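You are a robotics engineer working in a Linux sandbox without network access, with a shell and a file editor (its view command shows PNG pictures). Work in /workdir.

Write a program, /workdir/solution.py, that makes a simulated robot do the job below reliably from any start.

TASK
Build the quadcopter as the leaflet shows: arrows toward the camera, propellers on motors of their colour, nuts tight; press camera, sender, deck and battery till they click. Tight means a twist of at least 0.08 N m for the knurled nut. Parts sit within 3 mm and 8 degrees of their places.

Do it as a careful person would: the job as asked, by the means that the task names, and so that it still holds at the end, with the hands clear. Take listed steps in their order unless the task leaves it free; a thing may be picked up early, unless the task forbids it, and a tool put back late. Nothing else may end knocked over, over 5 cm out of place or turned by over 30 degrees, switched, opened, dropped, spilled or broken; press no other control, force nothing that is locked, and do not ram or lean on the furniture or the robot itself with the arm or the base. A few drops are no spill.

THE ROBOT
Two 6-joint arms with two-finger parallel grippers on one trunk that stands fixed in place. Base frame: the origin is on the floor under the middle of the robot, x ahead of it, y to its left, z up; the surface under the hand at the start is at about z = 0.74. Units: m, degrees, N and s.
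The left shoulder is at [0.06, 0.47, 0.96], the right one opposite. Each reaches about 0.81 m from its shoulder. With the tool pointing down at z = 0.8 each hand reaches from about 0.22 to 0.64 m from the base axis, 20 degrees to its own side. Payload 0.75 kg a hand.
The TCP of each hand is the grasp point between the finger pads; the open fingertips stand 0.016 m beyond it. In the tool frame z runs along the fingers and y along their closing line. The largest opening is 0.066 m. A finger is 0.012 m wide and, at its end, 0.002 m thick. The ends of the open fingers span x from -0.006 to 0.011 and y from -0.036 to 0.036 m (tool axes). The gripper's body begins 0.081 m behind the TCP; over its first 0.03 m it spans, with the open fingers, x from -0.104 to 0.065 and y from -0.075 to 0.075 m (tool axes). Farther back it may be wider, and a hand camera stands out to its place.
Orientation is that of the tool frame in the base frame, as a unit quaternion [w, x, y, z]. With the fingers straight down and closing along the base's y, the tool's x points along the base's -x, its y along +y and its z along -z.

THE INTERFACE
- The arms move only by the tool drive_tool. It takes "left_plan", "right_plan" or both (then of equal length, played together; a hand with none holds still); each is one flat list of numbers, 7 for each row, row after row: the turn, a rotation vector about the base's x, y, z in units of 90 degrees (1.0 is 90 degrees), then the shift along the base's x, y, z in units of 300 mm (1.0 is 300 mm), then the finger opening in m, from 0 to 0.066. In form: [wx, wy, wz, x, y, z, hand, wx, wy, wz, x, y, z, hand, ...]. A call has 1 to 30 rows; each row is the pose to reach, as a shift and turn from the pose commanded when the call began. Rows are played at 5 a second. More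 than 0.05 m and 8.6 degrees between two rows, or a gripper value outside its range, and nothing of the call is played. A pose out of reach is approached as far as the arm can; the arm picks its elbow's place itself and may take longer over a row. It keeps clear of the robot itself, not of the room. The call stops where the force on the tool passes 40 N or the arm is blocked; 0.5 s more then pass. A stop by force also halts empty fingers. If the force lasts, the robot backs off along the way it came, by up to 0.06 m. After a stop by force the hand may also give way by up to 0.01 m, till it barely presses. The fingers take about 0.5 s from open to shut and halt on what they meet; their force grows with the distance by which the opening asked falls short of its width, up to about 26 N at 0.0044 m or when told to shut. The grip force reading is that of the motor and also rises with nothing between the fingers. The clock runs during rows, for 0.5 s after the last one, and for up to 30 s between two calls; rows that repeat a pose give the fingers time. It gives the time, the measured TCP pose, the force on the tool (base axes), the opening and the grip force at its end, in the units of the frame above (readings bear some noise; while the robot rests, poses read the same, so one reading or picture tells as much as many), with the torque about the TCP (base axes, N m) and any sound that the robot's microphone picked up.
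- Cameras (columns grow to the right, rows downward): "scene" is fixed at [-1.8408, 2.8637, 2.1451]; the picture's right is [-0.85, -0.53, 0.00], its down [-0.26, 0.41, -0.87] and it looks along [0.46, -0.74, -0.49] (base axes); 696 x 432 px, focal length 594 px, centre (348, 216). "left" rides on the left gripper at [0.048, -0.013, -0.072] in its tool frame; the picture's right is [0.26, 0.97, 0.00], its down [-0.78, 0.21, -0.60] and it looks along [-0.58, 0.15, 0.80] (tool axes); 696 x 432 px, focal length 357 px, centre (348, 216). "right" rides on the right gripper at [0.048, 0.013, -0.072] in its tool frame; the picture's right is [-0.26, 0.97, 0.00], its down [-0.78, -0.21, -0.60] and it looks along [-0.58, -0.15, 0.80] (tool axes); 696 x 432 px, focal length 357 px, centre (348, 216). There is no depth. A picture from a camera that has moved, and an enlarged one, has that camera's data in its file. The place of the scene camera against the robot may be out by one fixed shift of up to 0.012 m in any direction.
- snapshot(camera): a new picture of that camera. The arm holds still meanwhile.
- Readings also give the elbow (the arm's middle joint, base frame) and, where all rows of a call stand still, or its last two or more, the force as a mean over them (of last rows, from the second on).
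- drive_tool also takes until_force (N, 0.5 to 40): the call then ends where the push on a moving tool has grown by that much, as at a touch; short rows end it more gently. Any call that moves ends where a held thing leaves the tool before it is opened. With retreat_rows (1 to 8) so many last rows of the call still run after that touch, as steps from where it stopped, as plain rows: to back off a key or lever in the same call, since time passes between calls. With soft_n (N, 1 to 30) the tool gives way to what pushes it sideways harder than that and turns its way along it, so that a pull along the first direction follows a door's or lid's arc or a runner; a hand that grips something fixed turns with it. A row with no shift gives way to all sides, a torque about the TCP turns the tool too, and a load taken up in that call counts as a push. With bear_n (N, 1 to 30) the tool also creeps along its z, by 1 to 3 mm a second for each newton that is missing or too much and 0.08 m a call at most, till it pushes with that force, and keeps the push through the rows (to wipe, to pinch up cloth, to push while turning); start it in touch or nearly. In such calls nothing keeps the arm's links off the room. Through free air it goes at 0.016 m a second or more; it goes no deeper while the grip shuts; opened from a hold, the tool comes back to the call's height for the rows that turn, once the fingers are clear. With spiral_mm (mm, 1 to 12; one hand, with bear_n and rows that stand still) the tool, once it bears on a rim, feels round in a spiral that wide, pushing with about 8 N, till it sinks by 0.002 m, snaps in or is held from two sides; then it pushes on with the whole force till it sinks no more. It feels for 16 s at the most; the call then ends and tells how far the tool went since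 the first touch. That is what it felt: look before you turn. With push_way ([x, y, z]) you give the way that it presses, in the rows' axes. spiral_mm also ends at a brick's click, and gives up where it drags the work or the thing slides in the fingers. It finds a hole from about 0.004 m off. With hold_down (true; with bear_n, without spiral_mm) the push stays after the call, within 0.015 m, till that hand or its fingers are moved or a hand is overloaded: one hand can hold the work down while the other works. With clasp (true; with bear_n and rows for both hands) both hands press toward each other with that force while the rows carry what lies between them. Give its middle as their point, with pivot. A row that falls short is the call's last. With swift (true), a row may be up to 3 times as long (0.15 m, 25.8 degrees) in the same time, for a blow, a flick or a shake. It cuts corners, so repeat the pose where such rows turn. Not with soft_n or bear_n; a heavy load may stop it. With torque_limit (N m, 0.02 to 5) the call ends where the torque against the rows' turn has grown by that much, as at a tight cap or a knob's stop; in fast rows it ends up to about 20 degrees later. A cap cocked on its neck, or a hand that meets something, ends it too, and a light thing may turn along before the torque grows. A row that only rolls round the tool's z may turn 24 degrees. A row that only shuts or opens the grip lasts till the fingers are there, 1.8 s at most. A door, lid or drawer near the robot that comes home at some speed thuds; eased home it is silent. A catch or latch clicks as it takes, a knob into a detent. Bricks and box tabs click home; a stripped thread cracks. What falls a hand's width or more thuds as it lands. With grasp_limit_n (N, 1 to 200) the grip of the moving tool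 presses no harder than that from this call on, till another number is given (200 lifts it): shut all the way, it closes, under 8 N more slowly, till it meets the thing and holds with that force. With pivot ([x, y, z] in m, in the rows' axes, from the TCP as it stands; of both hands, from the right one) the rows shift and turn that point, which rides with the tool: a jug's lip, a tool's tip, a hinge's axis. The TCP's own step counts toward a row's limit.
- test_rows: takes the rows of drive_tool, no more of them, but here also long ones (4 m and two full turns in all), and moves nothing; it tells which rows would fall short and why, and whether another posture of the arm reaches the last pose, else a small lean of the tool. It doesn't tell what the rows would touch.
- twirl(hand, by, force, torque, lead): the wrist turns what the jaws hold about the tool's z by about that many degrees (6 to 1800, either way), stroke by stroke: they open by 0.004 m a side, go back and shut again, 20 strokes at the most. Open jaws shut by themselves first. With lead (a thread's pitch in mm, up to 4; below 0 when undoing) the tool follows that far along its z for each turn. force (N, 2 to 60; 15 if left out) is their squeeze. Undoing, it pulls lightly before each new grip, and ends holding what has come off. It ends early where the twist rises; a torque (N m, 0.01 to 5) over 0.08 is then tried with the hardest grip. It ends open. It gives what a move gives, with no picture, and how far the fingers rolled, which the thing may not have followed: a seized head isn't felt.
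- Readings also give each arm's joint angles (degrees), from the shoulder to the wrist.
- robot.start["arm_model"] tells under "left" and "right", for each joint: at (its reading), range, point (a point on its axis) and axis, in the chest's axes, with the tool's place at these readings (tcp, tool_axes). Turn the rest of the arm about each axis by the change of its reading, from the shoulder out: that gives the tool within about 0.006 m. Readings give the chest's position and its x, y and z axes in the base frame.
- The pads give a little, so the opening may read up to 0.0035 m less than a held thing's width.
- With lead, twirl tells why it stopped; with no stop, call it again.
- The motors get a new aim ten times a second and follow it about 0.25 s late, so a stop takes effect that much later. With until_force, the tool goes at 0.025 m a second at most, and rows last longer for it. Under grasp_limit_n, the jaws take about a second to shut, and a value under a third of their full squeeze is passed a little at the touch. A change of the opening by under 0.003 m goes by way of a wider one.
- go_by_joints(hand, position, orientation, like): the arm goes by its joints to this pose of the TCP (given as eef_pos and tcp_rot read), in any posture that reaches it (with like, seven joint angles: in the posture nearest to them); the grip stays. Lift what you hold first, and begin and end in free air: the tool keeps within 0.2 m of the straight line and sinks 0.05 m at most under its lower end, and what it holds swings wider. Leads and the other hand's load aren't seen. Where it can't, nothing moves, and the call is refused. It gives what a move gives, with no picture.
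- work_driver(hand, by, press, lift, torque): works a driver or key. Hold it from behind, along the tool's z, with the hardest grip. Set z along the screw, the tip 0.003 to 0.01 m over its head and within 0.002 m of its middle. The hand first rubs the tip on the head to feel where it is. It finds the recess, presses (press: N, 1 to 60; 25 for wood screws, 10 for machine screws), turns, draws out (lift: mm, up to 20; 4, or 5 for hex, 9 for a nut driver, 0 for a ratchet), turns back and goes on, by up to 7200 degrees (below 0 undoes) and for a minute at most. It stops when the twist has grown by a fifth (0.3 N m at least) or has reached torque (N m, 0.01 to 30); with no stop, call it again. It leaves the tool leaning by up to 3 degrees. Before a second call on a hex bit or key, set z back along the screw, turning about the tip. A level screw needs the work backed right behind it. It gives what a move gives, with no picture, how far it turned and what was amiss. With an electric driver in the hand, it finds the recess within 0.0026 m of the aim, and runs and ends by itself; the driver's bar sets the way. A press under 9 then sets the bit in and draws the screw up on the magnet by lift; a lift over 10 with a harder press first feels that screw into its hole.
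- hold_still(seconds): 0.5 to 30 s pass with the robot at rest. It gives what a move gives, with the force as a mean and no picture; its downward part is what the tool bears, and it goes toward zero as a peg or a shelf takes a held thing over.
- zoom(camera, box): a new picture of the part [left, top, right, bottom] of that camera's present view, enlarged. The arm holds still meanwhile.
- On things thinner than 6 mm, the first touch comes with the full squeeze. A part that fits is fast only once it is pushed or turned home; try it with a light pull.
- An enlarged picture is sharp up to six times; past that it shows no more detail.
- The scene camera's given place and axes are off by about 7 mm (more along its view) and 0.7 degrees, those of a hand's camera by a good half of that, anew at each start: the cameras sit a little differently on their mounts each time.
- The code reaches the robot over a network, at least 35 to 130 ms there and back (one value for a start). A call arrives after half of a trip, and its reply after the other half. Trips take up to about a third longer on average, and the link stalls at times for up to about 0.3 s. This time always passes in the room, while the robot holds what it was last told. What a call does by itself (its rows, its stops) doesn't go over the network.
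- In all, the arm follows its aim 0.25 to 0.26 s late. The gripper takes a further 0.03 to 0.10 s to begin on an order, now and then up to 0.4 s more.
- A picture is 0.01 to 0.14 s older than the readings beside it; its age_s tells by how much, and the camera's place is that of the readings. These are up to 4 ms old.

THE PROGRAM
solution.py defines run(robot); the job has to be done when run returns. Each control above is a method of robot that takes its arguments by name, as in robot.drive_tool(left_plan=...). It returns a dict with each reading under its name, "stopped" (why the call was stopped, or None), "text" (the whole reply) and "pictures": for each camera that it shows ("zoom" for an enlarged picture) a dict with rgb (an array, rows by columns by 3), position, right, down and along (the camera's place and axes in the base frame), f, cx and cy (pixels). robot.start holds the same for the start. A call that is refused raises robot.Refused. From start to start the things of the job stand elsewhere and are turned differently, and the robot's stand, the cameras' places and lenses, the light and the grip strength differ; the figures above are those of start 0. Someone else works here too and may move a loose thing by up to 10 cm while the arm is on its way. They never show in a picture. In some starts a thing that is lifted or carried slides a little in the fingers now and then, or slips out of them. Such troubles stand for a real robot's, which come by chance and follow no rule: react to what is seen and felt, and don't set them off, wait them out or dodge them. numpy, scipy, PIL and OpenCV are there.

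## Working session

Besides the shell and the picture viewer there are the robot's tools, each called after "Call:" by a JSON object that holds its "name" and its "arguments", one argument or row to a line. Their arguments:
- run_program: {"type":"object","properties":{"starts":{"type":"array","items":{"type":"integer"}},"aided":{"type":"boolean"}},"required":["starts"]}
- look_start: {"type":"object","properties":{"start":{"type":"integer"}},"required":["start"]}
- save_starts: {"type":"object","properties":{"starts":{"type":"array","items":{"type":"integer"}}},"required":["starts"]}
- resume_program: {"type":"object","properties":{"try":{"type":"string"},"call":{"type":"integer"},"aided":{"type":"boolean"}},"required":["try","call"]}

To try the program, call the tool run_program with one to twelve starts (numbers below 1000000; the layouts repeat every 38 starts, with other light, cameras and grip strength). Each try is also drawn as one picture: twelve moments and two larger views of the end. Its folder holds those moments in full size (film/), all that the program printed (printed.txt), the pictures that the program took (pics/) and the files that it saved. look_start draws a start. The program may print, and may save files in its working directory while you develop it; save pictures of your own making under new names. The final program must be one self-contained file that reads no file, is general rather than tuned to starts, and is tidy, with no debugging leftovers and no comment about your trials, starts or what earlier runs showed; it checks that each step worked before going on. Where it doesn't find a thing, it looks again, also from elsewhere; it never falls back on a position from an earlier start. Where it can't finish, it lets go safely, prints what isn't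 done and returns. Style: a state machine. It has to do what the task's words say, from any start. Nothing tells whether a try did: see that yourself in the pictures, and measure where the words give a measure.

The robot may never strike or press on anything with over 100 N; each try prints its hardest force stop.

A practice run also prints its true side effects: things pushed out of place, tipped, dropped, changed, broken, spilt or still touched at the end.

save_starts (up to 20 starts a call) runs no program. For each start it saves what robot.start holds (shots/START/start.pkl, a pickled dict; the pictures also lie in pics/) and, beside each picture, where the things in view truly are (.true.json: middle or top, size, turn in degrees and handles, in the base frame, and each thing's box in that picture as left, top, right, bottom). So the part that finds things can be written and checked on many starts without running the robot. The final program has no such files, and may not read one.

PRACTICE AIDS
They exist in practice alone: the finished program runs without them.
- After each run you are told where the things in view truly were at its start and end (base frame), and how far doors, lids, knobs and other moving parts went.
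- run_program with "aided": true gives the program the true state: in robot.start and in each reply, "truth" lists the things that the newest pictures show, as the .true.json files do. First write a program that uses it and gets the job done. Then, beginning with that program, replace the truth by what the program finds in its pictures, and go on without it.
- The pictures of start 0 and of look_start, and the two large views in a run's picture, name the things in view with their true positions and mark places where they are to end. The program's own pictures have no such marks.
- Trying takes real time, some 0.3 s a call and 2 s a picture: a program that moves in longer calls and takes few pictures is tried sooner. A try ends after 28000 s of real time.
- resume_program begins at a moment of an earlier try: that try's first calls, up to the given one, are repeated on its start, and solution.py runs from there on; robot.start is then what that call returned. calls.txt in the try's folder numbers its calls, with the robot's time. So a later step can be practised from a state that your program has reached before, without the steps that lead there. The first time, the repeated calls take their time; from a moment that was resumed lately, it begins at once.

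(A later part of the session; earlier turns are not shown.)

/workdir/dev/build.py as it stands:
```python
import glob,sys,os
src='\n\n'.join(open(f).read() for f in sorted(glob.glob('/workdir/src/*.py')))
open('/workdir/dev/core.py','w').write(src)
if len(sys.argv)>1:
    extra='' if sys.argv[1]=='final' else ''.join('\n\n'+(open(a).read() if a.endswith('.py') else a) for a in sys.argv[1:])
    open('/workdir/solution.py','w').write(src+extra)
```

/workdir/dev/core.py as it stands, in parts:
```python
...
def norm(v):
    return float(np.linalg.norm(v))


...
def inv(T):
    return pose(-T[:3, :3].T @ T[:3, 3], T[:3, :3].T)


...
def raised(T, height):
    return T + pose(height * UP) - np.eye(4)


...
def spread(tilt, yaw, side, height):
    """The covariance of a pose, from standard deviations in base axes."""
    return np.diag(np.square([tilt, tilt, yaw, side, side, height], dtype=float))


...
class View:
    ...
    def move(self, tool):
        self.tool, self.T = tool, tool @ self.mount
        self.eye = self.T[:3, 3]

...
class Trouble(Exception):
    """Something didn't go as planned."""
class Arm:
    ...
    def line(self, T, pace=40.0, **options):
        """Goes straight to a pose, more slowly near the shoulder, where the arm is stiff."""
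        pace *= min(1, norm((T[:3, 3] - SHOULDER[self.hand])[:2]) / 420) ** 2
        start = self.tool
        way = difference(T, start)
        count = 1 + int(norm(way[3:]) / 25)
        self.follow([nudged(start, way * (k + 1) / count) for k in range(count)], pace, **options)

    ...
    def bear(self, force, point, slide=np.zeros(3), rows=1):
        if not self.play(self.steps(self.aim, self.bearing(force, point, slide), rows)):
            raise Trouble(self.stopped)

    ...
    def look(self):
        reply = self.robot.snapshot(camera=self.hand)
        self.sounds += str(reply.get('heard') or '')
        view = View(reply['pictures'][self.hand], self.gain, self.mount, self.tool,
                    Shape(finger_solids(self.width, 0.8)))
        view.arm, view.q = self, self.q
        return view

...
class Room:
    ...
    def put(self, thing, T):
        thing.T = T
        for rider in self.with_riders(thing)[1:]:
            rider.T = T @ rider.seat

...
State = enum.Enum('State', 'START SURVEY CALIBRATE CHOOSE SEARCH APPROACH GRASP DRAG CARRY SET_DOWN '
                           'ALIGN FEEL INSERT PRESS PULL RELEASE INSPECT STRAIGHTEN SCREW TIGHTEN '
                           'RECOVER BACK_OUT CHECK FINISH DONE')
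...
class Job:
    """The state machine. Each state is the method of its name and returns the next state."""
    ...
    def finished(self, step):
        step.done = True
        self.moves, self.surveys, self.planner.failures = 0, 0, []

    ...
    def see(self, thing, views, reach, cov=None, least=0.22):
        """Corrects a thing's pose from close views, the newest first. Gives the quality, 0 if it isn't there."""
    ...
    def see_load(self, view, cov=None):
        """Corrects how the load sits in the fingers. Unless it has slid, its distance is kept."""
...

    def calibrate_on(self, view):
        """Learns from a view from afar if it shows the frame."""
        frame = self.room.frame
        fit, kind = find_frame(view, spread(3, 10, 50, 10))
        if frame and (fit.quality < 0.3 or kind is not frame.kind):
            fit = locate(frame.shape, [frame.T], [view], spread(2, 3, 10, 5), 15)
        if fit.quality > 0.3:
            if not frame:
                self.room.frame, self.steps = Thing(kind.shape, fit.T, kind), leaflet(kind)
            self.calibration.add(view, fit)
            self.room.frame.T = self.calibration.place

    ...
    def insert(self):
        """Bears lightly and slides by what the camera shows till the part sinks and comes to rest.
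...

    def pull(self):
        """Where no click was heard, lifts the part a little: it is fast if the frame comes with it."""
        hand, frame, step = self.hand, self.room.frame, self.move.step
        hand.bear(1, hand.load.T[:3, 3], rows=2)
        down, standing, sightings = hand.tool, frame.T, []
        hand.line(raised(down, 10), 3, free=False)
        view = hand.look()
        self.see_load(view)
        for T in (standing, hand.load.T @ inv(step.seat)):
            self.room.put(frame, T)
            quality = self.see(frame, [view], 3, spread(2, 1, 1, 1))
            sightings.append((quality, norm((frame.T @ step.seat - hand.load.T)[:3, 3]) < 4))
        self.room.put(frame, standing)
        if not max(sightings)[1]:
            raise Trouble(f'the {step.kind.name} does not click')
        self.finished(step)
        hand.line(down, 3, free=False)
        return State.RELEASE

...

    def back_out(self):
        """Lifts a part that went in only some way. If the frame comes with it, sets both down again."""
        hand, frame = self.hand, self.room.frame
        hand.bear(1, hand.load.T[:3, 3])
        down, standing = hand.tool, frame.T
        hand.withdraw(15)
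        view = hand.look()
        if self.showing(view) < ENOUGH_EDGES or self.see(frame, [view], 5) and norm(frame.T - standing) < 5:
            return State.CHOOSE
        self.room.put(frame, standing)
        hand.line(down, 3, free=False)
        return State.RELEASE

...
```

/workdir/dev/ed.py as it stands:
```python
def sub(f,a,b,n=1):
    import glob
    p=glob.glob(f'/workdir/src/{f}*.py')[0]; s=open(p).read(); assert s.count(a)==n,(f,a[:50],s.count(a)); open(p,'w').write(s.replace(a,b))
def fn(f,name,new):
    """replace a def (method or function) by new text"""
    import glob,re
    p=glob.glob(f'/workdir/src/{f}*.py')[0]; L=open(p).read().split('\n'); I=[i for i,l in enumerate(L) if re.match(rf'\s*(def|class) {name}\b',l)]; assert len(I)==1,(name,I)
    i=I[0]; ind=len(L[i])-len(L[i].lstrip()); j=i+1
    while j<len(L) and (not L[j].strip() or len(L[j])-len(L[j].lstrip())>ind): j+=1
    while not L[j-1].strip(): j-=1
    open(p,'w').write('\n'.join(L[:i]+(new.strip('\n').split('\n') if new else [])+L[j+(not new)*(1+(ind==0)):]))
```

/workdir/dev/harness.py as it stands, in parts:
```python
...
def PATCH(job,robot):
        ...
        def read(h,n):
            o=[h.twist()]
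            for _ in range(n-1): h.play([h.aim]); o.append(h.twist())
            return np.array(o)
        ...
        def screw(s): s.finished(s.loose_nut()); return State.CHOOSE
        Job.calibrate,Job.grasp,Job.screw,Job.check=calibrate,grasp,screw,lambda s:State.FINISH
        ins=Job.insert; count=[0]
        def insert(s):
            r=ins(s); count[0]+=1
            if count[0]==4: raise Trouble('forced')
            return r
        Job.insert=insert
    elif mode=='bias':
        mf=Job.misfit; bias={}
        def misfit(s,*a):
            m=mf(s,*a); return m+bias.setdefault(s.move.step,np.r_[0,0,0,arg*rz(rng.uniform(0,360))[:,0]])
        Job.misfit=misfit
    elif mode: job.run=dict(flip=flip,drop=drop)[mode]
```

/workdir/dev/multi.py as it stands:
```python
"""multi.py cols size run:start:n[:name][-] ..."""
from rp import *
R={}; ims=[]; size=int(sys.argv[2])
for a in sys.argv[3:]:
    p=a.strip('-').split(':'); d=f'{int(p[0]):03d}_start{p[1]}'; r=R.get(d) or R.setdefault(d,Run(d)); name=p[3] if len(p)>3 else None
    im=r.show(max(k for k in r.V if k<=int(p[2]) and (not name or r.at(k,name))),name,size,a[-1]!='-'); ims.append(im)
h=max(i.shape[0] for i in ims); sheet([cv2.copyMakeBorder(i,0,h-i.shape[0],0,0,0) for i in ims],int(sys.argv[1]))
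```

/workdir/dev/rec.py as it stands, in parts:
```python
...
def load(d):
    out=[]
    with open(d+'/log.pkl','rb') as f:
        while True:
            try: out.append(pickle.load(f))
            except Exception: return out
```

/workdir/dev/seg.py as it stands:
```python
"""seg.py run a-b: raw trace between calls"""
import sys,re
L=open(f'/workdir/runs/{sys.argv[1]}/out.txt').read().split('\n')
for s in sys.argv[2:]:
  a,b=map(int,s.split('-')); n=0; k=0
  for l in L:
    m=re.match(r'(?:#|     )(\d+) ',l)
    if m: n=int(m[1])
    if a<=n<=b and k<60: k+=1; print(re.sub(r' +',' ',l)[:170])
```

Call:
{"name": "run_program", "arguments": {
  "starts": [167,177,189,164],
  "aided": true
}}

```text
start 167: the program ran to its end; ended at 289 s after 239 calls; force stops 0; side effects: none; picture: runs/030_start167/film.png
truly, at the start (base frame, m): quadcopter frame middle [0.441, -0.031, 0.763], turned -102.0 degrees; red power board middle [0.36, 0.215, 0.754], turned 0.0 degrees; orange stack spacer middle [0.43, 0.215, 0.753], turned -90.0 degrees; blue flight board middle [0.5, 0.215, 0.754], turned -90.0 degrees; purple standoff middle [0.63, 0.247, 0.754], turned -151.0 degrees; purple standoff middle [0.5, 0.141, 0.754], turned -159.0 degrees; purple standoff middle [0.416, 0.308, 0.758], turned 150.0 degrees; purple standoff middle [0.313, 0.398, 0.758], turned -138.0 degrees; blue propeller middle [0.347, -0.347, 0.756], turned -83.0 degrees; green propeller middle [0.479, -0.345, 0.756], turned -94.0 degrees; blue propeller middle [0.545, -0.344, 0.756], turned -85.0 degrees; green propeller middle [0.413, -0.346, 0.756], turned -96.0 degrees; white flight camera middle [0.337, 0.117, 0.75], turned 165.0 degrees; silver video sender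 middle [0.433, 0.117, 0.762], turned -41.0 degrees; top deck middle [0.51, 0.36, 0.757], turned -90.0 degrees; yellow flight battery middle [0.486, 0.269, 0.759], turned 89.0 degrees
truly, at the end (base frame, m): quadcopter frame middle [0.395, -0.084, 0.763], turned 90.0 degrees; red power board middle [0.36, 0.215, 0.754], turned 0.0 degrees; orange stack spacer middle [0.43, 0.215, 0.753], turned -90.0 degrees; blue propeller middle [0.347, -0.347, 0.756], turned -83.0 degrees; green propeller middle [0.479, -0.345, 0.756], turned -94.0 degrees; blue propeller middle [0.545, -0.344, 0.756], turned -85.0 degrees; green propeller middle [0.413, -0.346, 0.756], turned -96.0 degrees; white flight camera middle [0.337, 0.117, 0.75], turned 165.0 degrees; silver video sender middle [0.433, 0.117, 0.762], turned -41.0 degrees; top deck middle [0.51, 0.36, 0.757], turned -90.0 degrees; yellow flight battery middle [0.486, 0.269, 0.759], turned 89.0 degrees; knurled nut middle [0.478, -0.165, 0.789], turned -160.0 degrees; knurled nut middle [0.477, -0.001, 0.789], turned -129.0 degrees; knurled nut middle [0.314, -0.166, 0.789], turned -143.0 degrees; grey propeller tray middle [0.445, -0.321, 0.749], turned -89.0 degrees; grey electronics tray middle [0.455, 0.285, 0.747], turned -90.0 degrees
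left 0 421s cpu 64

start 177: the program ran to its end; ended at 276 s after 258 calls; force stops 0; side effects: none; picture: runs/030_start177/film.png
truly, at the start (base frame, m): quadcopter frame middle [0.47, -0.062, 0.763], turned 178.0 degrees; red power board middle [0.36, 0.165, 0.754], turned 0.0 degrees; orange stack spacer middle [0.43, 0.165, 0.753], turned -90.0 degrees; blue flight board middle [0.5, 0.165, 0.754], turned -90.0 degrees; purple standoff middle [0.347, 0.335, 0.758], turned 25.0 degrees; purple standoff middle [0.507, 0.069, 0.754], turned -118.0 degrees; purple standoff middle [0.293, 0.137, 0.754], turned -179.0 degrees; blue propeller middle [0.356, -0.38, 0.756], turned -84.0 degrees; green propeller middle [0.488, -0.38, 0.756], turned -95.0 degrees; blue propeller middle [0.554, -0.38, 0.756], turned -86.0 degrees; green propeller middle [0.422, -0.38, 0.756], turned -97.0 degrees; white flight camera middle [0.421, 0.31, 0.754], turned 180.0 degrees; silver video sender middle [0.461, 0.069, 0.762], turned -45.0 degrees; top deck middle [0.51, 0.31, 0.757], turned -90.0 degrees; yellow flight battery middle [0.52, 0.235, 0.759], turned -90.0 degrees; knurled nut middle [0.634, -0.304, 0.746], turned 31.0 degrees
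truly, at the end (base frame, m): quadcopter frame middle [0.391, -0.087, 0.763], turned 121.0 degrees; red power board middle [0.36, 0.165, 0.754], turned 0.0 degrees; orange stack spacer middle [0.43, 0.165, 0.753], turned -90.0 degrees; blue flight board middle [0.5, 0.165, 0.754], turned -90.0 degrees; blue propeller middle [0.356, -0.38, 0.756], turned -84.0 degrees; green propeller middle [0.488, -0.38, 0.756], turned -95.0 degrees; blue propeller middle [0.554, -0.38, 0.756], turned -86.0 degrees; green propeller middle [0.422, -0.38, 0.756], turned -97.0 degrees; silver video sender middle [0.461, 0.069, 0.762], turned -45.0 degrees; top deck middle [0.51, 0.31, 0.757], turned -90.0 degrees; yellow flight battery middle [0.52, 0.235, 0.759], turned -90.0 degrees; knurled nut middle [0.419, 0.026, 0.789], turned 24.0 degrees; grey propeller tray middle [0.455, -0.355, 0.749], turned -90.0 degrees; grey electronics tray middle [0.455, 0.235, 0.747], turned -90.0 degrees; teal junior t-shirt middle [0.666, 0.499, 0.778], its own corners (two of the hem, then the upper outer ends) [[0.659, 0.476, 0.773], [0.692, 0.497, 0.746], [0.607, 0.523, 0.745], [0.762, 0.56, 0.745]], the middle of its top edge [0.681, 0.569, 0.746], 17% lying open; white laundry tub middle [0.66, 0.51, 0.775], turned 0.0 degrees
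left 0 391s cpu 44

start 189: the program ran to its end; ended at 476 s after 404 calls; force stops 0; side effects: none; picture: runs/030_start189/film.png
truly, at the start (base frame, m): quadcopter frame middle [0.443, -0.066, 0.763], turned -45.0 degrees; red power board middle [0.36, 0.165, 0.754], turned 0.0 degrees; orange stack spacer middle [0.43, 0.165, 0.753], turned -90.0 degrees; blue flight board middle [0.5, 0.165, 0.754], turned -90.0 degrees; purple standoff middle [0.423, 0.286, 0.758], turned -5.0 degrees; purple standoff middle [0.57, 0.099, 0.754], turned -39.0 degrees; purple standoff middle [0.461, 0.262, 0.758], turned 139.0 degrees; blue propeller middle [0.351, -0.393, 0.756], turned -85.0 degrees; green propeller middle [0.483, -0.395, 0.756], turned -96.0 degrees; blue propeller middle [0.549, -0.395, 0.756], turned -87.0 degrees; green propeller middle [0.417, -0.394, 0.756], turned -98.0 degrees; silver video sender middle [0.462, 0.431, 0.762], turned 64.0 degrees; top deck middle [0.51, 0.31, 0.757], turned -90.0 degrees; yellow flight battery middle [0.52, 0.235, 0.759], turned -90.0 degrees; knurled nut middle [0.612, -0.204, 0.746], turned -95.0 degrees; knurled nut middle [0.421, -0.486, 0.75], turned 66.0 degrees
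truly, at the end (base frame, m): quadcopter frame middle [0.395, -0.19, 0.769], turned -177.0 degrees; red power board middle [0.36, 0.165, 0.754], turned 0.0 degrees; orange stack spacer middle [0.43, 0.165, 0.753], turned -90.0 degrees; blue flight board middle [0.5, 0.165, 0.754], turned -90.0 degrees; purple standoff middle [0.57, 0.099, 0.754], turned -39.0 degrees; purple standoff middle [0.461, 0.262, 0.758], turned 139.0 degrees; blue propeller middle [0.332, -0.384, 0.756], turned -84.0 degrees; green propeller middle [0.464, -0.384, 0.756], turned -95.0 degrees; blue propeller middle [0.53, -0.384, 0.756], turned -86.0 degrees; green propeller middle [0.398, -0.384, 0.756], turned -97.0 degrees; white flight camera middle [0.291, 0.119, 0.75], turned 19.0 degrees; silver video sender middle [0.462, 0.431, 0.762], turned 64.0 degrees; top deck middle [0.51, 0.31, 0.757], turned -90.0 degrees; yellow flight battery middle [0.52, 0.235, 0.759], turned -90.0 degrees; knurled nut middle [0.318, -0.275, 0.8], turned 101.0 degrees; knurled nut middle [0.472, -0.101, 0.789], turned 119.0 degrees
left 1 722s cpu 90

start 164: the program ran to its end; ended at 304 s after 252 calls; force stops 0; side effects: none; picture: runs/030_start164/film.png
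truly, at the start (base frame, m): quadcopter frame middle [0.475, -0.06, 0.763], turned -90.0 degrees; red power board middle [0.36, 0.165, 0.754], turned 0.0 degrees; orange stack spacer middle [0.43, 0.165, 0.753], turned -90.0 degrees; blue flight board middle [0.5, 0.165, 0.754], turned -90.0 degrees; purple standoff middle [0.277, 0.387, 0.754], turned -163.0 degrees; purple standoff middle [0.607, 0.094, 0.754], turned 172.0 degrees; purple standoff middle [0.423, 0.355, 0.758], turned -56.0 degrees; blue propeller middle [0.349, -0.405, 0.756], turned -85.0 degrees; green propeller middle [0.481, -0.406, 0.756], turned -96.0 degrees; blue propeller middle [0.547, -0.407, 0.756], turned -87.0 degrees; green propeller middle [0.415, -0.405, 0.756], turned -98.0 degrees; white flight camera middle [0.539, 0.071, 0.75], turned -148.0 degrees; silver video sender middle [0.349, 0.077, 0.762], turned 2.0 degrees; top deck middle [0.391, 0.433, 0.746], turned -117.0 degrees; yellow flight battery middle [0.562, 0.252, 0.759], turned -52.0 degrees; knurled nut middle [0.637, -0.43, 0.746], turned 59.0 degrees
truly, at the end (base frame, m): quadcopter frame middle [0.372, -0.023, 0.763], turned 0.0 degrees; red power board middle [0.36, 0.165, 0.754], turned 0.0 degrees; orange stack spacer middle [0.43, 0.165, 0.753], turned -90.0 degrees; blue flight board middle [0.5, 0.165, 0.754], turned -90.0 degrees; purple standoff middle [0.285, 0.026, 0.754], turned 134.0 degrees; blue propeller middle [0.349, -0.405, 0.756], turned -84.0 degrees; green propeller middle [0.481, -0.406, 0.756], turned -95.0 degrees; blue propeller middle [0.547, -0.407, 0.756], turned -86.0 degrees; green propeller middle [0.415, -0.406, 0.756], turned -97.0 degrees; white flight camera middle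 [0.539, 0.071, 0.75], turned -148.0 degrees; silver video sender middle [0.349, 0.077, 0.762], turned 2.0 degrees; top deck middle [0.391, 0.433, 0.746], turned -117.0 degrees; yellow flight battery middle [0.562, 0.252, 0.759], turned -52.0 degrees; knurled nut middle [0.454, -0.105, 0.789], turned 110.0 degrees; knurled nut middle [0.29, -0.105, 0.789], turned 45.0 degrees; knurled nut middle [0.29, 0.059, 0.789], turned 175.0 degrees
left 0 442s cpu 75
```

```bash
cd /workdir; for s in 167 177 189 164; do echo == $s; grep -E "NOTE|^#.* (feel|insert|back_out|release|recover|search|survey)|MISFIT|^[A-Z_]+: " runs/030_start$s/out.txt | sed 's/   MISFIT nut//; s/ [0-9]*s$//; s/  */ /g' | awk '/^#|NOTE|^[A-Z]/{printf "\n%s",$0;next}{gsub(/\[|\]/,""); printf " (%s,%s,%s F%s)",$4,$5,$6,$10}' | cut -c1-200 | head -48; done
```

```text
== 167

#5 survey
 NOTE error -2.5 (0.3,-0.5,-17.9 F1.1)
#87 feel (3.4,-0.8,-7.3 F-4.7) (2.8,-3.1,-4.6 F5.6)
#96 insert (-0.2,-0.9,-7.5 F1.9) (0.9,0.7,-5.8 F1.6) (1.2,1.6,-3.4 F2.2) (1.,1.3,-3.3 F4.5) (0.1,-0.1,-1.4 F1.8) (-0.1,-0.2,-0.3 F1.3)
#107 release
#128 release
 NOTE error 2.5 (0.5,3.8,-16.3 F1.7)
#144 feel (1.7,-2.2,-7.9 F-1.1) (1.2,-3.6,-0.9 F5.5)
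#153 insert (-0.4,-0.1,-6.6 F0.5) (-0.1,1.2,-4.5 F1.9) (0.4,1.5,-3. F2.9) (0.1,1.3,-2.8 F6.7) (-0.1,-0.3,-0. F-0.3)
#162 release
 NOTE error 0 (1.1,1.,-16.5 F1.5)
#179 feel (3.6,-1.7,-7.5 F-2.2) (3.,-3.1,-3.1 F7.7)
#187 insert (0.9,1.,-5. F1.7) (-0.,0.1,-4.2 F1.5) (0.7,0.1,-2.7 F2.6) (0.2,-0.2,-2.1 F3.1) (-0.4,-0.2,0.1 F0.)
#196 release
 NOTE error 0 (-0.2,1.4,-18.1 F1.3)
#214 feel (2.9,-1.4,-8.9 F-0.6) (2.7,-0.6,-0.6 F6.8)
#223 insert (1.4,0.2,-6.1 F1.) (0.7,0.9,-3.3 F2.) (0.7,0.9,-2.9 F5.2) (-0.3,-0.4,1.1 F0.6)
INSERT: forced
#230 recover
#230 back_out
#234 release
== 177

#5 survey
#93 release
 NOTE error 2 (2.1,2.2,-15.8 F0.9)
#109 feel (3.6,-2.,-8. F0.8) (3.9,-1.2,-1. F3.9)
#116 insert (0.2,0.2,-6.6 F-0.5) (0.3,0.3,-6. F2.6) (0.6,1.1,-4.3 F2.8) (0.8,1.4,-2.7 F4.5) (0.7,1.3,-2.7 F7.3) (-0.6,-0.1,1.4 F0.5)
#127 release
 NOTE error -2 (3.,0.,-13.6 F0.5)
#145 feel (2.,-4.1,-7.9 F-1.9) (0.3,-3.8,-2.9 F4.2)
#154 insert (-0.2,0.9,-6.7 F1.) (0.5,1.2,-5.2 F0.9) (0.4,1.,-4.5 F1.9) (0.1,0.7,-3.1 F3.5) (-0.3,0.4,-2.6 F3.4) (-0.5,0.3,-1.3 F2.4) (-0.9,-0.2,0.8 F5.)
#167 release
 NOTE error 0 (4.6,1.9,-17.5 F1.)
#185 feel (3.4,-2.6,-8.2 F1.5) (2.4,-3.8,-3.2 F4.2)
#192 insert (1.5,-0.8,-6.5 F1.3) (-0.3,-0.3,-5.9 F1.9) (0.4,0.2,-4.6 F1.6) (0.3,0.2,-3. F2.5) (0.2,0.1,-2.3 F2.7) (-0.2,-0.3,-0.8 F1.8) (-0.4,-0.,0.8 F2.8)
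#205 release
 NOTE error -1 (2.5,1.2,-13.2 F0.8)
#222 feel (-4.1,-0.4,-7.9 F0.1) (-4.1,-0.2,-4.1 F6.7)
#231 insert (0.5,0.9,-4.8 F-2.3) (0.4,0.6,-0.4 F0.7)
INSERT: forced
#234 recover
#234 back_out (0.5,1.6,-14. F1.1)
#239 feel (-4.4,-0.7,-9. F-0.1) (-3.8,-0.6,-2.9 F5.3)
#248 insert (-0.1,-1.,-6.8 F-1.1) (1.3,0.8,-2.3 F2.5) (0.3,0.6,1.3 F3.5)
#253 release
== 189

#5 survey
#94 release
 NOTE error 0 (4.,1.4,-17. F0.3)
#111 feel (4.1,-0.9,-7.6 F-1.5) (2.8,-2.9,-2.9 F5.9)
#120 insert (-1.3,-1.7,-7.5 F1.8) (0.,0.7,-5.9 F1.8) (0.3,1.7,-3.7 F1.4) (0.4,1.9,-3. F5.3) (-0.2,0.4,-0.2 F0.5)
#129 release
 NOTE error 0 (3.8,2.1,-15.2 F0.4)
#145 feel (4.,-1.,-7.3 F0.4) (1.3,-4.9,-2.3 F4.4)
#153 insert (-0.3,0.3,-5.9 F-0.8) (0.9,1.1,-2.9 F1.6) (0.4,0.6,-2.4 F4.9) (-0.5,-0.,1.1 F0.8)
#160 release
 NOTE error -3 (-1.4,2.1,-16.4 F0.8)
#176 feel (2.7,-2.8,-7.1 F-3.1) (0.5,-4.7,-4.6 F9.)
#185 insert (-0.5,-0.8,-7.3 F1.) (-0.4,-0.3,-6. F2.) (-0.1,-0.,-4.9 F1.3) (-0.3,-0.2,-4.2 F2.6) (-0.6,-0.2,-1.2 F1.1) (-0.2,0.,-0.2 F1.9)
#196 release
GRASP: the nut is not where it was
#205 recover
#206 search
 NOTE error 1 (1.3,-0.2,-16.2 F2.)
#225 feel (3.6,-1.2,-7.8 F-1.8) (1.3,-4.8,-2.1 F6.2)
#234 insert (-1.1,-1.8,-7. F0.9) (-0.7,-1.3,-6.6 F0.5) (-0.1,0.8,-5. F0.2) (1.1,0.8,-3.4 F0.8) (0.2,0.3,-2.4 F3.3) (0.1,0.4,-1.2 F1.7) (-0.3,0.,0.7 F1.5)
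INSERT: forced
#247 recover
#247 back_out
ALIGN: the frame is not where it was
#254 recover
#254 search
#262 survey
#308 survey
#354 survey
#400 survey
== 164

#5 survey
#94 release
APPROACH: the nut is not where it was
#101 recover
#102 search
 NOTE error 0 (2.4,-1.2,-16.2 F1.4)
#123 feel (3.5,-2.8,-8. F0.8) (4.7,-4.3,-2.6 F7.2)
#130 insert (0.1,0.2,-6.2 F2.2) (0.1,0.3,-5.8 F1.8) (0.8,0.8,-4. F2.3) (1.,1.,-3.1 F6.1) (0.8,0.9,-2.9 F8.4) (-0.3,0.,0.1 F1.1)
#141 release
 NOTE error 0 (2.4,-1.4,-16.7 F1.9)
#158 feel (2.3,-4.8,-7.8 F-1.6) (2.7,-3.,-1.9 F4.1)
#167 insert (0.5,1.3,-5.5 F-0.2) (0.1,0.,-4.7 F1.5) (0.5,0.4,-3.4 F1.3) (0.5,0.4,-2.5 F2.9) (0.2,0.1,-1.7 F2.7) (-0.,-0.,0.2 F1.9)
#178 release
 NOTE error 0 (2.9,-1.8,-17.7 F2.4)
#194 feel (4.1,-1.8,-7.9 F-0.3) (4.7,-2.1,-2.5 F9.2)
#202 insert (-0.3,-0.4,-8.2 F0.5) (0.6,1.4,-4.6 F1.3) (0.7,1.5,-2.9 F4.1) (0.7,1.4,-2.9 F5.4) (-0.1,-0.2,0.9 F0.9)
#211 release
 NOTE error 0 (3.3,0.9,-14.3 F1.2)
#227 feel (3.3,-1.4,-7.6 F-2.1) (2.4,-3.,-2.8 F10.4)
#236 insert (0.2,-0.9,-7.7 F1.6) (0.5,1.2,-3.3 F2.4) (-0.3,0.1,-2.5 F2.) (-0.5,-0.6,0.7 F2.)
INSERT: forced
#243 recover
#243 back_out
#247 release
```

```bash
cd /workdir/dev; python seg.py 030_start189 244-262 | cut -c1-170 | head -50; python seg.py 030_start167 229-236 | cut -c1-170 | head -20;  python seg.py 030_start164 242-248 | cut -c1-170 | head -20; python seg.py 030_start177 233-239 | cut -c1-170 | head -20; python multi.py 2 520 30:189:250 30:189:246 30:167:232 30:177:236
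```

```text
 244 nut q0.71 s54 [ 0. -0. 0. 0. -0. 0.]
 244 frame q0.65 s175 [-0.3 0. -0. 0.1 -0.1 0.4]
 MISFIT nut [ 0. 0.3 -0.2 0.1 0.4 -1.2] F [ 0.9 -0.8 1.7] 
 246 nut q0.69 s53 [ 0.2 -0.1 0. -0. 0.1 0. ]
 246 frame q0.65 s175 [-0.3 0.1 -0. -0.5 -0.2 0.6]
 MISFIT nut [-0.1 0.5 -0.3 -0.3 0. 0.7] F [0.1 0.8 1.5] 
 sounds F [0.1 0.8 1.5] tq [-0.18, -0.07, 0.04]
INSERT: forced
#247 recover 436s
#247 back_out 436s
 249 frame q0.36 s94 [-0.9 0.6 0.1 1.7 -0.1 2.1]
#250 choose 439s
MOVE nut right cost 0.4 tilt 6 8 gaps 0.0 13.0 from [ 275. -219.6 798.2] to [ 277.5 -218.8 787.3] seat
#250 carry 439s
#251 align 441s
 251 nut q0.68 s52 [-0.7 0.7 -0. 0. -0. 0. ]
 251 frame q0.30 s81 [ 0.2 -0.2 0.9 0.8 0.3 0.5]
 253 frame q0.25 s71 [ -0.3 0.5 -1.7 -12.6 -19.2 -0.7]
 253 frame q0.24 s66 [ -0.1 -0.2 0.4 -18.8 -22.7 0.4]
ALIGN: the frame is not where it was
#254 recover 446s
#254 choose 446s
#254 search 446s
 255 frame q0.04 s65 [-0.1 0.1 2.1 -1. -6.2 -0.3]
 259 frame q0.03 s56 [-0.5 -0.2 0.9 0.9 5.1 -0.3]
#262 survey 469s
 229 nut q0.72 s57 [ 0.8 0. 0. -0. -0. -0. ]
 229 frame q0.62 s543 [-0.1 -0.3 0.4 -0.5 -0.8 0.1]
 MISFIT nut [ 1.7 0. 0. -0.3 -0.4 1.1] F [-0.3 0.2 0.6] 
 sounds F [-0.3 0.2 0.6] tq [-0.08, 0.1, 0.02]
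INSERT: forced
#230 recover 408s
#230 back_out 408s
 232 frame q0.61 s510 [ 3.3 -0.3 -0.3 -1.3 1.8 5.5]
#234 release 414s
 242 nut q0.78 s57 [ 0.1 -0.1 0. 0. 0. 0. ]
 242 frame q0.67 s233 [-0.2 -0.1 -0.2 -0.6 -1. -0.5]
 MISFIT nut [ 0. -0. 0.1 -0.5 -0.6 0.7] F [-2.7 -4.8 2. ] 
 sounds F [-2.7 -4.8 2. ] tq [0.08, -0.1, 0.0]
INSERT: forced
#243 recover 431s
#243 back_out 431s
 245 frame q0.66 s228 [ 1.2 -1.5 -0.1 0.3 0.1 5.9]
#247 release 435s
 233 nut q0.42 s35 [ 0.1 -0. -0. -0. 0.2 -0.1]
 233 frame q0.68 s159 [ 0.2 0.1 0.1 -0.1 -0.3 0.8]
 MISFIT nut [ 0.2 -0.5 0.3 0.4 0.6 -0.4] F [-6.6 -7.5 0.7] 
 sounds F [-6.6 -7.5 0.7] tq [0.13, -0.07, 0.0]
INSERT: forced
#234 recover 360s
#234 back_out 360s
 236 frame q0.70 s166 [ 0.3 -0. 0.2 -0.4 -0.5 0.4]
#237 choose 364s
MOVE nut right cost 1.1 tilt 10 10 gaps 0.0 13.0 from [415.9 25.7 799.3] to [415.4 25.4 784. ] seat
#237 carry 364s
#238 align 366s
 238 nut q0.50 s42 [-0. 0.1 -0. 0.1 0. -0. ]
 238 frame q0.71 s165 [ 0.3 0.1 -0. 0.1 0.2 1. ]
 238 nut q0.50 s42 [-0. 0.1 -0. -0. 0. 0. ]
 238 frame q0.71 s167 [ 0.3 0.1 0. -0. -0. 1. ]
 MISFIT nut [ 0.1 -0.2 -0.1 0.5 1.6 -14. ] F [1.6 2.7 1.1] 
#239 feel 367s
```

```bash
cd /workdir/dev; cat > /tmp/e2.py <<'EOF'
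import sys; sys.path.insert(0,'/workdir/dev')
from ed import *
fn('k_job','pull','''
    def pull(self):
        """Where no click was heard, the part is fast if it lifts the frame."""
        if not self.lifts_frame(unseen=True):
            raise Trouble(f'the {self.move.step.kind.name} does not click')
        self.finished(self.move.step)
        return State.RELEASE
''')
fn('k_job','back_out','''
    def back_out(self):
        """Draws a part back that went in only some way, but leaves it there if it lifts the frame."""
        self.moves += 1
        return State.RELEASE if self.lifts_frame(unseen=False) else State.RECOVER
''')
sub('k_job','''    def calibrate_on(self, view):''','''    def lifts_frame(self, unseen):
        """Lifts the load a little and looks whether the frame comes with it; if so, sets both down."""
        hand, frame = self.hand, self.room.frame
        hand.bear(1, hand.load.T[:3, 3], rows=2)
        down, standing, seat = hand.tool, frame.T, inv(frame.T) @ hand.load.T
        hand.line(raised(down, 10), 3, free=False)
        view, sightings = hand.look(), [(0.1, unseen)]
        self.see_load(view)
        for T in (standing, hand.load.T @ inv(seat)):
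            self.room.put(frame, T)
            quality = self.see(frame, [view], 3, spread(2, 1, 1, 1))
            risen, apart = ((frame.T - standing) @ seat)[2, 3], norm((frame.T @ seat - hand.load.T)[:3, 3])
            sightings.append((quality, apart < max(risen, 4)))
        self.room.put(frame, standing)
        if max(sightings)[1]:
            hand.line(down, 3, free=False)
        return max(sightings)[1]

    def calibrate_on(self, view):''')
EOF
python /tmp/e2.py; grep -h -A4 "^#.* pull" ../runs/02[678]_start*/out.txt | cut -c1-100 | head -50
```

```text
#222 pull 510s
     224 camera q0.64 s60 [-0.3  0.7 -0.2  0.3  0.1  0.2]
     224 frame q0.22 s149 [ 0.3 -0.8  0.6 -0.8  0.9  5.3]
     224 frame q0.55 s353 [-0.1 -1.5  0.6 -1.1 -0.9 -0.2]
   sounds snap F [-1.7  0.4  7.8] tq [0.14, -0.08, 0.01]
--
#625 pull 2028s
     627 sender q0.54 s99 [ 0.1  0.  -0.3 -0.   0.  -0. ]
     627 frame q0.51 s225 [-0.2 -0.3  0.2 -0.6 -1.4 -0.4]
     627 frame q0.43 s173 [ 0.6 -1.1 -1.1  0.8  0.6 -6.5]
PULL: the sender does not click
--
#642 pull 2064s
     644 sender q0.51 s94 [ 0.   0.1 -0.2 -0.   0.  -0. ]
     644 frame q0.27 s113 [-1.1 -1.4  0.2  1.6  0.7 -0.4]
     644 frame q0.36 s158 [ 0.6 -1.6  0.2  2.  -0.3 -2.3]
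   sounds  F [-1.4 -0.4  5. ] tq [-0.13, 0.06, -0.04]
--
#480 pull 1223s
     482 deck q0.65 s469 [ 0.4 -0.2 -0.1  0.1  0.1  0.1]
     482 frame q0.50 s88 [ 0.4 -0.  -0.1  0.9  1.1  3.6]
     482 frame q0.71 s122 [-0.2 -0.2  0.   0.2 -0.2  0. ]
   sounds  F [-0.7  2.5  5.2] tq [-0.27, 0.16, -0.05]
--
#260 pull 702s
     262 sender q0.56 s95 [-0.6  0.   0.2  0.5  0.2  0.6]
     262 frame q0.49 s332 [ 0.4 -1.8  0.1  0.2  1.3  2.4]
     262 frame q0.50 s335 [ 0.7 -2.7  0.1 -0.4 -0.4 -0.8]
   sounds  F [-6.7  9.4  3.1] tq [-0.4, -0.03, -0.14]
```

```bash
cd /workdir/dev; python - <<'EOF'
p='/workdir/dev/harness.py'; s=open(p).read()
s=s.replace("""    elif mode=='bias':""","""    elif mode=='fail':
        ins=Job.insert; seen=[]
        def insert(s):
            r=ins(s)
            if s.move.step not in seen:
                seen.append(s.move.step)
                if rng.uniform()<arg: raise Trouble('forced '+s.move.step.kind.name)
            return r
        Job.insert=insert
    elif mode=='bias':""")
open(p,'w').write(s)
EOF
python build.py dbg.py harness.py "MODES={189:('depth',[0,0,-3,1]),190:('fail',.7),191:('fail',.7),192:('fail',.7)}"
```

```text
(no output)
```

Call:
{"name": "run_program", "arguments": {
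  "starts": [189,190,191,192],
  "aided": true
}}

```text
start 189: the program ran to its end; ended at 300 s after 258 calls; force stops 0; side effects: none; picture: runs/031_start189/film.png
truly, at the start (base frame, m): quadcopter frame middle [0.443, -0.066, 0.763], turned -45.0 degrees; red power board middle [0.36, 0.165, 0.754], turned 0.0 degrees; orange stack spacer middle [0.43, 0.165, 0.753], turned -90.0 degrees; blue flight board middle [0.5, 0.165, 0.754], turned -90.0 degrees; purple standoff middle [0.423, 0.286, 0.758], turned -5.0 degrees; purple standoff middle [0.57, 0.099, 0.754], turned -39.0 degrees; purple standoff middle [0.461, 0.262, 0.758], turned 139.0 degrees; blue propeller middle [0.351, -0.393, 0.756], turned -85.0 degrees; green propeller middle [0.483, -0.395, 0.756], turned -96.0 degrees; blue propeller middle [0.549, -0.395, 0.756], turned -87.0 degrees; green propeller middle [0.417, -0.394, 0.756], turned -98.0 degrees; silver video sender middle [0.462, 0.431, 0.762], turned 64.0 degrees; top deck middle [0.51, 0.31, 0.757], turned -90.0 degrees; yellow flight battery middle [0.52, 0.235, 0.759], turned -90.0 degrees; knurled nut middle [0.612, -0.204, 0.746], turned -95.0 degrees; knurled nut middle [0.421, -0.486, 0.75], turned 66.0 degrees
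truly, at the end (base frame, m): quadcopter frame middle [0.357, -0.136, 0.763], turned -90.0 degrees; red power board middle [0.36, 0.165, 0.754], turned 0.0 degrees; orange stack spacer middle [0.43, 0.165, 0.753], turned -90.0 degrees; blue flight board middle [0.5, 0.165, 0.754], turned -90.0 degrees; purple standoff middle [0.57, 0.099, 0.754], turned -39.0 degrees; blue propeller middle [0.351, -0.393, 0.756], turned -85.0 degrees; green propeller middle [0.483, -0.395, 0.756], turned -96.0 degrees; blue propeller middle [0.549, -0.395, 0.756], turned -87.0 degrees; green propeller middle [0.417, -0.394, 0.756], turned -98.0 degrees; silver video sender middle [0.462, 0.431, 0.762], turned 64.0 degrees; top deck middle [0.51, 0.31, 0.757], turned -90.0 degrees; yellow flight battery middle [0.52, 0.235, 0.759], turned -90.0 degrees; knurled nut middle [0.275, -0.219, 0.789], turned -68.0 degrees; knurled nut middle [0.439, -0.218, 0.789], turned -173.0 degrees; knurled nut middle [0.275, -0.055, 0.789], turned -145.0 degrees; knurled nut middle [0.439, -0.054, 0.789], turned 113.0 degrees
left 0 398s cpu 54

start 190: the program ran to its end; ended at 1661 s after 1450 calls; force stops 0; side effects: none; picture: runs/031_start190/film.png
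truly, at the start (base frame, m): quadcopter frame middle [0.445, 0.056, 0.763], turned 76.0 degrees; red power board middle [0.36, 0.265, 0.754], turned 0.0 degrees; orange stack spacer middle [0.43, 0.265, 0.753], turned -90.0 degrees; blue flight board middle [0.5, 0.265, 0.754], turned -90.0 degrees; purple standoff middle [0.499, 0.497, 0.754], turned -113.0 degrees; purple standoff middle [0.611, 0.346, 0.754], turned -101.0 degrees; blue propeller middle [0.371, -0.297, 0.756], turned -87.0 degrees; green propeller middle [0.503, -0.304, 0.756], turned -98.0 degrees; green propeller middle [0.437, -0.301, 0.756], turned -100.0 degrees; white flight camera middle [0.413, 0.443, 0.754], turned 51.0 degrees; silver video sender middle [0.453, 0.479, 0.762], turned 118.0 degrees; top deck middle [0.51, 0.41, 0.757], turned -90.0 degrees; yellow flight battery middle [0.52, 0.335, 0.759], turned -90.0 degrees; knurled nut middle [0.587, -0.17, 0.75], turned -161.0 degrees; knurled nut middle [0.417, -0.168, 0.75], turned 177.0 degrees; knurled nut middle [0.353, -0.096, 0.746], turned 162.0 degrees
truly, at the end (base frame, m): quadcopter frame middle [0.372, -0.015, 0.763], turned -1.0 degrees; red power board middle [0.372, -0.015, 0.754], turned -1.0 degrees; orange stack spacer middle [0.373, -0.015, 0.759], turned 179.0 degrees; blue flight board middle [0.373, -0.015, 0.765], turned -1.0 degrees; purple standoff middle [0.356, 0.031, 0.765], turned -45.0 degrees; purple standoff middle [0.355, -0.061, 0.765], turned 20.0 degrees; purple standoff middle [0.389, -0.061, 0.765], turned -44.0 degrees; blue propeller middle [0.456, 0.065, 0.774], turned 0.0 degrees; green propeller middle [0.291, 0.068, 0.774], turned 180.0 degrees; blue propeller middle [0.289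, -0.096, 0.774], turned 0.0 degrees; white flight camera middle [0.371, -0.084, 0.761], turned -2.0 degrees; silver video sender middle [0.373, 0.049, 0.773], turned 180.0 degrees; top deck middle [0.372, -0.015, 0.785], turned -1.0 degrees; yellow flight battery middle [0.372, -0.015, 0.797], turned 179.0 degrees; knurled nut middle [0.289, -0.096, 0.784], turned -7.0 degrees; knurled nut middle [0.455, 0.066, 0.784], turned -98.0 degrees
left 0 3116s cpu 180

start 191: the program ran to its end; ended at 1939 s after 1710 calls; force stops 0; side effects: none; picture: runs/031_start191/film.png
truly, at the start (base frame, m): quadcopter frame middle [0.378, -0.119, 0.763], turned -95.0 degrees; red power board middle [0.36, 0.115, 0.754], turned 0.0 degrees; orange stack spacer middle [0.43, 0.115, 0.753], turned -90.0 degrees; blue flight board middle [0.5, 0.115, 0.754], turned -90.0 degrees; purple standoff middle [0.279, 0.207, 0.754], turned 54.0 degrees; purple standoff middle [0.425, 0.064, 0.758], turned 77.0 degrees; purple standoff middle [0.316, 0.111, 0.758], turned -157.0 degrees; blue propeller middle [0.374, -0.451, 0.756], turned -77.0 degrees; green propeller middle [0.505, -0.436, 0.756], turned -88.0 degrees; blue propeller middle [0.57, -0.428, 0.756], turned -79.0 degrees; green propeller middle [0.439, -0.443, 0.756], turned -90.0 degrees; silver video sender middle [0.413, 0.328, 0.762], turned 4.0 degrees; top deck middle [0.564, -0.013, 0.746], turned -51.0 degrees; yellow flight battery middle [0.496, 0.185, 0.759], turned -61.0 degrees; knurled nut middle [0.501, -0.272, 0.746], turned 170.0 degrees; knurled nut middle [0.488, -0.337, 0.75], turned 83.0 degrees
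truly, at the end (base frame, m): quadcopter frame middle [0.374, -0.06, 0.763], turned -180.0 degrees; red power board middle [0.374, -0.06, 0.754], turned -180.0 degrees; orange stack spacer middle [0.374, -0.06, 0.759], turned 0.0 degrees; blue flight board middle [0.374, -0.06, 0.765], turned 180.0 degrees; purple standoff middle [0.357, -0.014, 0.765], turned -20.0 degrees; purple standoff middle [0.357, -0.106, 0.765], turned -172.0 degrees; blue propeller middle [0.456, 0.022, 0.774], turned -179.0 degrees; green propeller middle [0.456, -0.142, 0.774], turned 0.0 degrees; blue propeller middle [0.292, -0.143, 0.774], turned -2.0 degrees; green propeller middle [0.292, 0.022, 0.774], turned 0.0 degrees; white flight camera middle [0.374, 0.009, 0.761], turned -180.0 degrees; silver video sender middle [0.374, -0.124, 0.773], turned -180.0 degrees; top deck middle [0.374, -0.06, 0.785], turned -180.0 degrees; yellow flight battery middle [0.374, -0.06, 0.797], turned -180.0 degrees; knurled nut middle [0.292, -0.142, 0.784], turned 97.0 degrees; knurled nut middle [0.456, 0.022, 0.784], turned -69.0 degrees
left 0 3402s cpu 205

start 192: the program ran to its end; ended at 1674 s after 1564 calls; force stops 0; side effects: none; picture: runs/031_start192/film.png
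truly, at the start (base frame, m): quadcopter frame middle [0.478, -0.093, 0.763], turned -90.0 degrees; red power board middle [0.353, 0.14, 0.754], turned -3.0 degrees; orange stack spacer middle [0.423, 0.137, 0.753], turned -93.0 degrees; blue flight board middle [0.493, 0.133, 0.754], turned -93.0 degrees; purple standoff middle [0.382, 0.087, 0.758], turned 64.0 degrees; purple standoff middle [0.394, 0.322, 0.758], turned 30.0 degrees; purple standoff middle [0.322, 0.26, 0.758], turned 135.0 degrees; blue propeller middle [0.355, -0.463, 0.756], turned -84.0 degrees; green propeller middle [0.487, -0.464, 0.756], turned -95.0 degrees; blue propeller middle [0.553, -0.464, 0.756], turned -86.0 degrees; green propeller middle [0.421, -0.463, 0.756], turned -97.0 degrees; white flight camera middle [0.301, 0.027, 0.75], turned 65.0 degrees; silver video sender middle [0.292, -0.05, 0.762], turned 59.0 degrees; top deck middle [0.51, 0.278, 0.757], turned -93.0 degrees; yellow flight battery middle [0.566, 0.151, 0.759], turned -179.0 degrees; knurled nut middle [0.326, -0.11, 0.746], turned -140.0 degrees
truly, at the end (base frame, m): quadcopter frame middle [0.385, -0.188, 0.763], turned 31.0 degrees; red power board middle [0.385, -0.188, 0.754], turned 30.0 degrees; orange stack spacer middle [0.385, -0.188, 0.759], turned -59.0 degrees; blue flight board middle [0.385, -0.189, 0.765], turned 30.0 degrees; purple standoff middle [0.394, -0.236, 0.765], turned 173.0 degrees; purple standoff middle [0.347, -0.158, 0.765], turned -72.0 degrees; purple standoff middle [0.423, -0.22, 0.765], turned -142.0 degrees; purple standoff middle [0.376, -0.14, 0.765], turned 97.0 degrees; blue propeller middle [0.414, -0.076, 0.774], turned 30.0 degrees; green propeller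 middle [0.273, -0.16, 0.774], turned -150.0 degrees; blue propeller middle [0.357, -0.301, 0.774], turned 31.0 degrees; green propeller middle [0.498, -0.217, 0.774], turned -149.0 degrees; white flight camera middle [0.42, -0.248, 0.761], turned 30.0 degrees; silver video sender middle [0.353, -0.133, 0.773], turned -150.0 degrees; top deck middle [0.385, -0.188, 0.785], turned -149.0 degrees; yellow flight battery middle [0.385, -0.188, 0.797], turned -149.0 degrees
left 0 3115s cpu 201
```

```bash
cd /workdir; cp -r src old/src_031; for s in 190 191 192; do echo == $s; grep -E "^#.* (back_out|release|choose|search|survey|pull)|^[A-Z_]+: " runs/031_start$s/out.txt | awk '/^[A-Z]/{printf "\n%s:",$0;f=1;next} f{printf " %s",$2; if($2=="choose")f=0}' | cut -c1-140 | head -28; done
```

```text
== 190

INSERT: forced power board: back_out back_out back_out choose
INSERT: forced spacer: back_out back_out choose
INSERT: forced camera: back_out release choose
INSERT: forced sender: back_out choose
INSERT: forced standoff: back_out back_out back_out back_out back_out choose
INSERT: forced standoff: back_out back_out back_out back_out back_out choose
INSERT: forced blue propeller: back_out back_out choose
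INSERT: forced green propeller: back_out back_out choose
INSERT: forced nut: back_out release choose
INSERT: forced nut: back_out release
INSPECT: the nut is not where it was: choose
INSERT: forced nut: back_out choose
APPROACH: the nut is not where it was: choose
GRASP: the fingers shut to 11.2 mm on the nut: choose
GRASP: the fingers shut to 11.5 mm on the nut: choose
GRASP: the fingers shut to 11.5 mm on the nut: choose
APPROACH: the nut is not where it was: choose
INSERT: forced nut: back_out release
INSPECT: the nut is not where it was: choose
INSERT: forced battery: back_out release choose
== 191

INSERT: forced flight board: back_out back_out choose
INSERT: forced camera: release choose
INSERT: forced sender: release choose
INSERT: forced standoff: back_out back_out back_out back_out choose
INSERT: forced standoff: back_out back_out back_out back_out back_out choose
INSERT: forced standoff: back_out back_out back_out back_out choose
INSERT: forced deck: back_out choose
INSERT: forced blue propeller: back_out back_out choose
INSERT: forced blue propeller: back_out back_out choose
INSERT: forced nut: back_out release
INSPECT: the nut is not where it was: choose
GRASP: something is in the way of the hand: choose
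APPROACH: the nut is not where it was: choose
INSERT: forced nut: back_out release
INSPECT: the nut is not where it was: choose
INSERT: forced nut: back_out release
INSPECT: the nut is not where it was: choose
== 192

INSERT: forced power board: back_out back_out back_out choose
INSERT: forced spacer: back_out back_out choose
INSERT: forced flight board: back_out choose
INSERT: forced camera: release choose
INSERT: forced standoff: back_out back_out back_out back_out choose
INSERT: forced standoff: back_out back_out back_out back_out back_out choose
INSERT: forced standoff: back_out back_out back_out back_out choose
INSERT: forced standoff: back_out back_out back_out back_out back_out choose
INSERT: forced deck: release choose
INSERT: forced blue propeller: back_out back_out choose
GRASP: the nut is not where it was: choose
INSERT: forced green propeller: back_out back_out back_out choose
INSERT: forced green propeller: back_out back_out back_out choose
INSERT: forced nut: back_out release choose
INSERT: forced nut: back_out release choose
INSERT: forced nut: back_out release
INSPECT: the nut is not where it was: choose
INSERT: forced nut: back_out release choose
INSERT: forced battery: release choose
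```

```bash
cd /workdir; grep -A16 "INSERT: forced nut" runs/031_start191/out.txt | cut -c1-120 | sed 's/  */ /g' | head -54; grep -A14 "INSERT: forced nut" runs/031_start192/out.txt | cut -c1-120 | sed 's/  */ /g' | sed -n 33,48p
```

```text
INSERT: forced nut
#1018 recover 2015s
#1018 back_out 2015s
 1020 nut q0.70 s54 [ 0.2 -0.1 -0. 0. -0.1 -0.1]
 1020 frame q0.44 s211 [ 1.2 1.2 0.5 -0.4 -0.7 3.6]
 1020 frame q0.48 s207 [ 1.2 1. 0.6 -0. 2.1 -3.3]
#1022 release 2027s
#1025 inspect 2031s
 1026 frame q0.51 s252 [-0.2 -0.2 0.2 -0.2 -1.3 -0. ]
 blades 0.0 1.0 0.6 -0.1
 1026 nut q0.28 s30 [ 0.2 0.3 -16.2 -5.3 -3.4 -1.7]
 1026 nut q0.29 s31 [ -0. 0.2 -14.8 -5.6 -3.5 -1.5]
INSPECT: the nut is not where it was
#1027 recover 2033s
#1028 choose 2034s
#1028 search 2034s
 1033 frame q0.52 s851 [ 0.1 -0.1 0.1 -0.3 0.6 -0.1]
--
INSERT: forced nut
#1297 recover 2525s
#1297 back_out 2525s
 1299 nut q0.66 s51 [ 0.1 -0.2 0. -0. -0.1 -0. ]
 1299 frame q0.53 s155 [ 1. -1.1 -0.1 -1.1 -0.8 1.8]
 1299 frame q0.57 s146 [ 0.9 -0.5 -0. 0.6 1.3 -2.1]
#1301 release 2534s
#1304 inspect 2539s
 1305 frame q0.56 s146 [-0.2 -0.1 0.1 -0.9 -1.1 0.6]
 blades -0.7 1.0 0.6 -0.1
 1305 nut q0.21 s23 [-0.6 -0.3 10.7 -3.1 -4. -3.1]
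 1305 nut q0.29 s31 [ 0. 0.1 -11.7 -6. -1.2 -1.9]
INSPECT: the nut is not where it was
#1306 recover 2541s
#1307 choose 2541s
#1307 search 2541s
 1310 frame q0.48 s839 [-0.2 -0.2 -0.3 -0.2 0.4 0. ]
--
INSERT: forced nut
#1372 recover 2629s
#1372 back_out 2629s
 1374 nut q0.72 s59 [-0.1 -0.9 0. -0.1 -0.1 -0.1]
 1374 frame q0.55 s330 [-1.1 -1.7 -0.5 -0.5 -0.7 3.4]
 1374 frame q0.59 s321 [-0.8 -1.4 -0.6 2. 0.2 -2.8]
#1376 release 2640s
#1379 inspect 2644s
 1380 frame q0.61 s312 [-0.2 -0.2 -0.4 -0.5 -0.4 -0. ]
 blades -0.7 1.0 0.0 -0.1
 1380 nut q0.26 s28 [-0.2 0.3 -3.5 -4.3 -2.6 -1.1]
 1380 nut q0.24 s26 [-0.3 0.3 -2.4 -4.3 -2.7 -1.2]
INSPECT: the nut is not where it was
#1381 recover 2646s
#1382 choose 2647s
#1382 search 2647s
 1389 frame q0.46 s679 [ 0. -0.1 0.1 -0.5 0. 0.5]
INSERT: forced nut
#1184 recover 2402s
#1184 back_out 2402s
 1186 nut q0.75 s57 [-0.1 0.3 -0. -0.1 -0.1 -0.1]
 1186 frame q0.50 s109 [ 0. 1.6 0.8 -1.9 -1.3 3.1]
 1186 frame q0.53 s108 [ 1.2 0.9 0.6 -0.7 2.1 -2.5]
#1188 release 2413s
#1191 inspect 2417s
 1192 frame q0.54 s250 [-0.1 -0.2 0.6 -1.1 -1.6 -0.1]
 blades 0.8 -0.6 -1.2 0.3
 1192 nut q0.19 s21 [-0. -0.1 7.8 -2.6 -5.1 -1.7]
 1192 nut q0.20 s22 [-0. -0. 10.3 -2.7 -5.2 -1.7]
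INSPECT: the nut is not where it was
#1193 recover 2420s
#1194 choose 2421s
--
```

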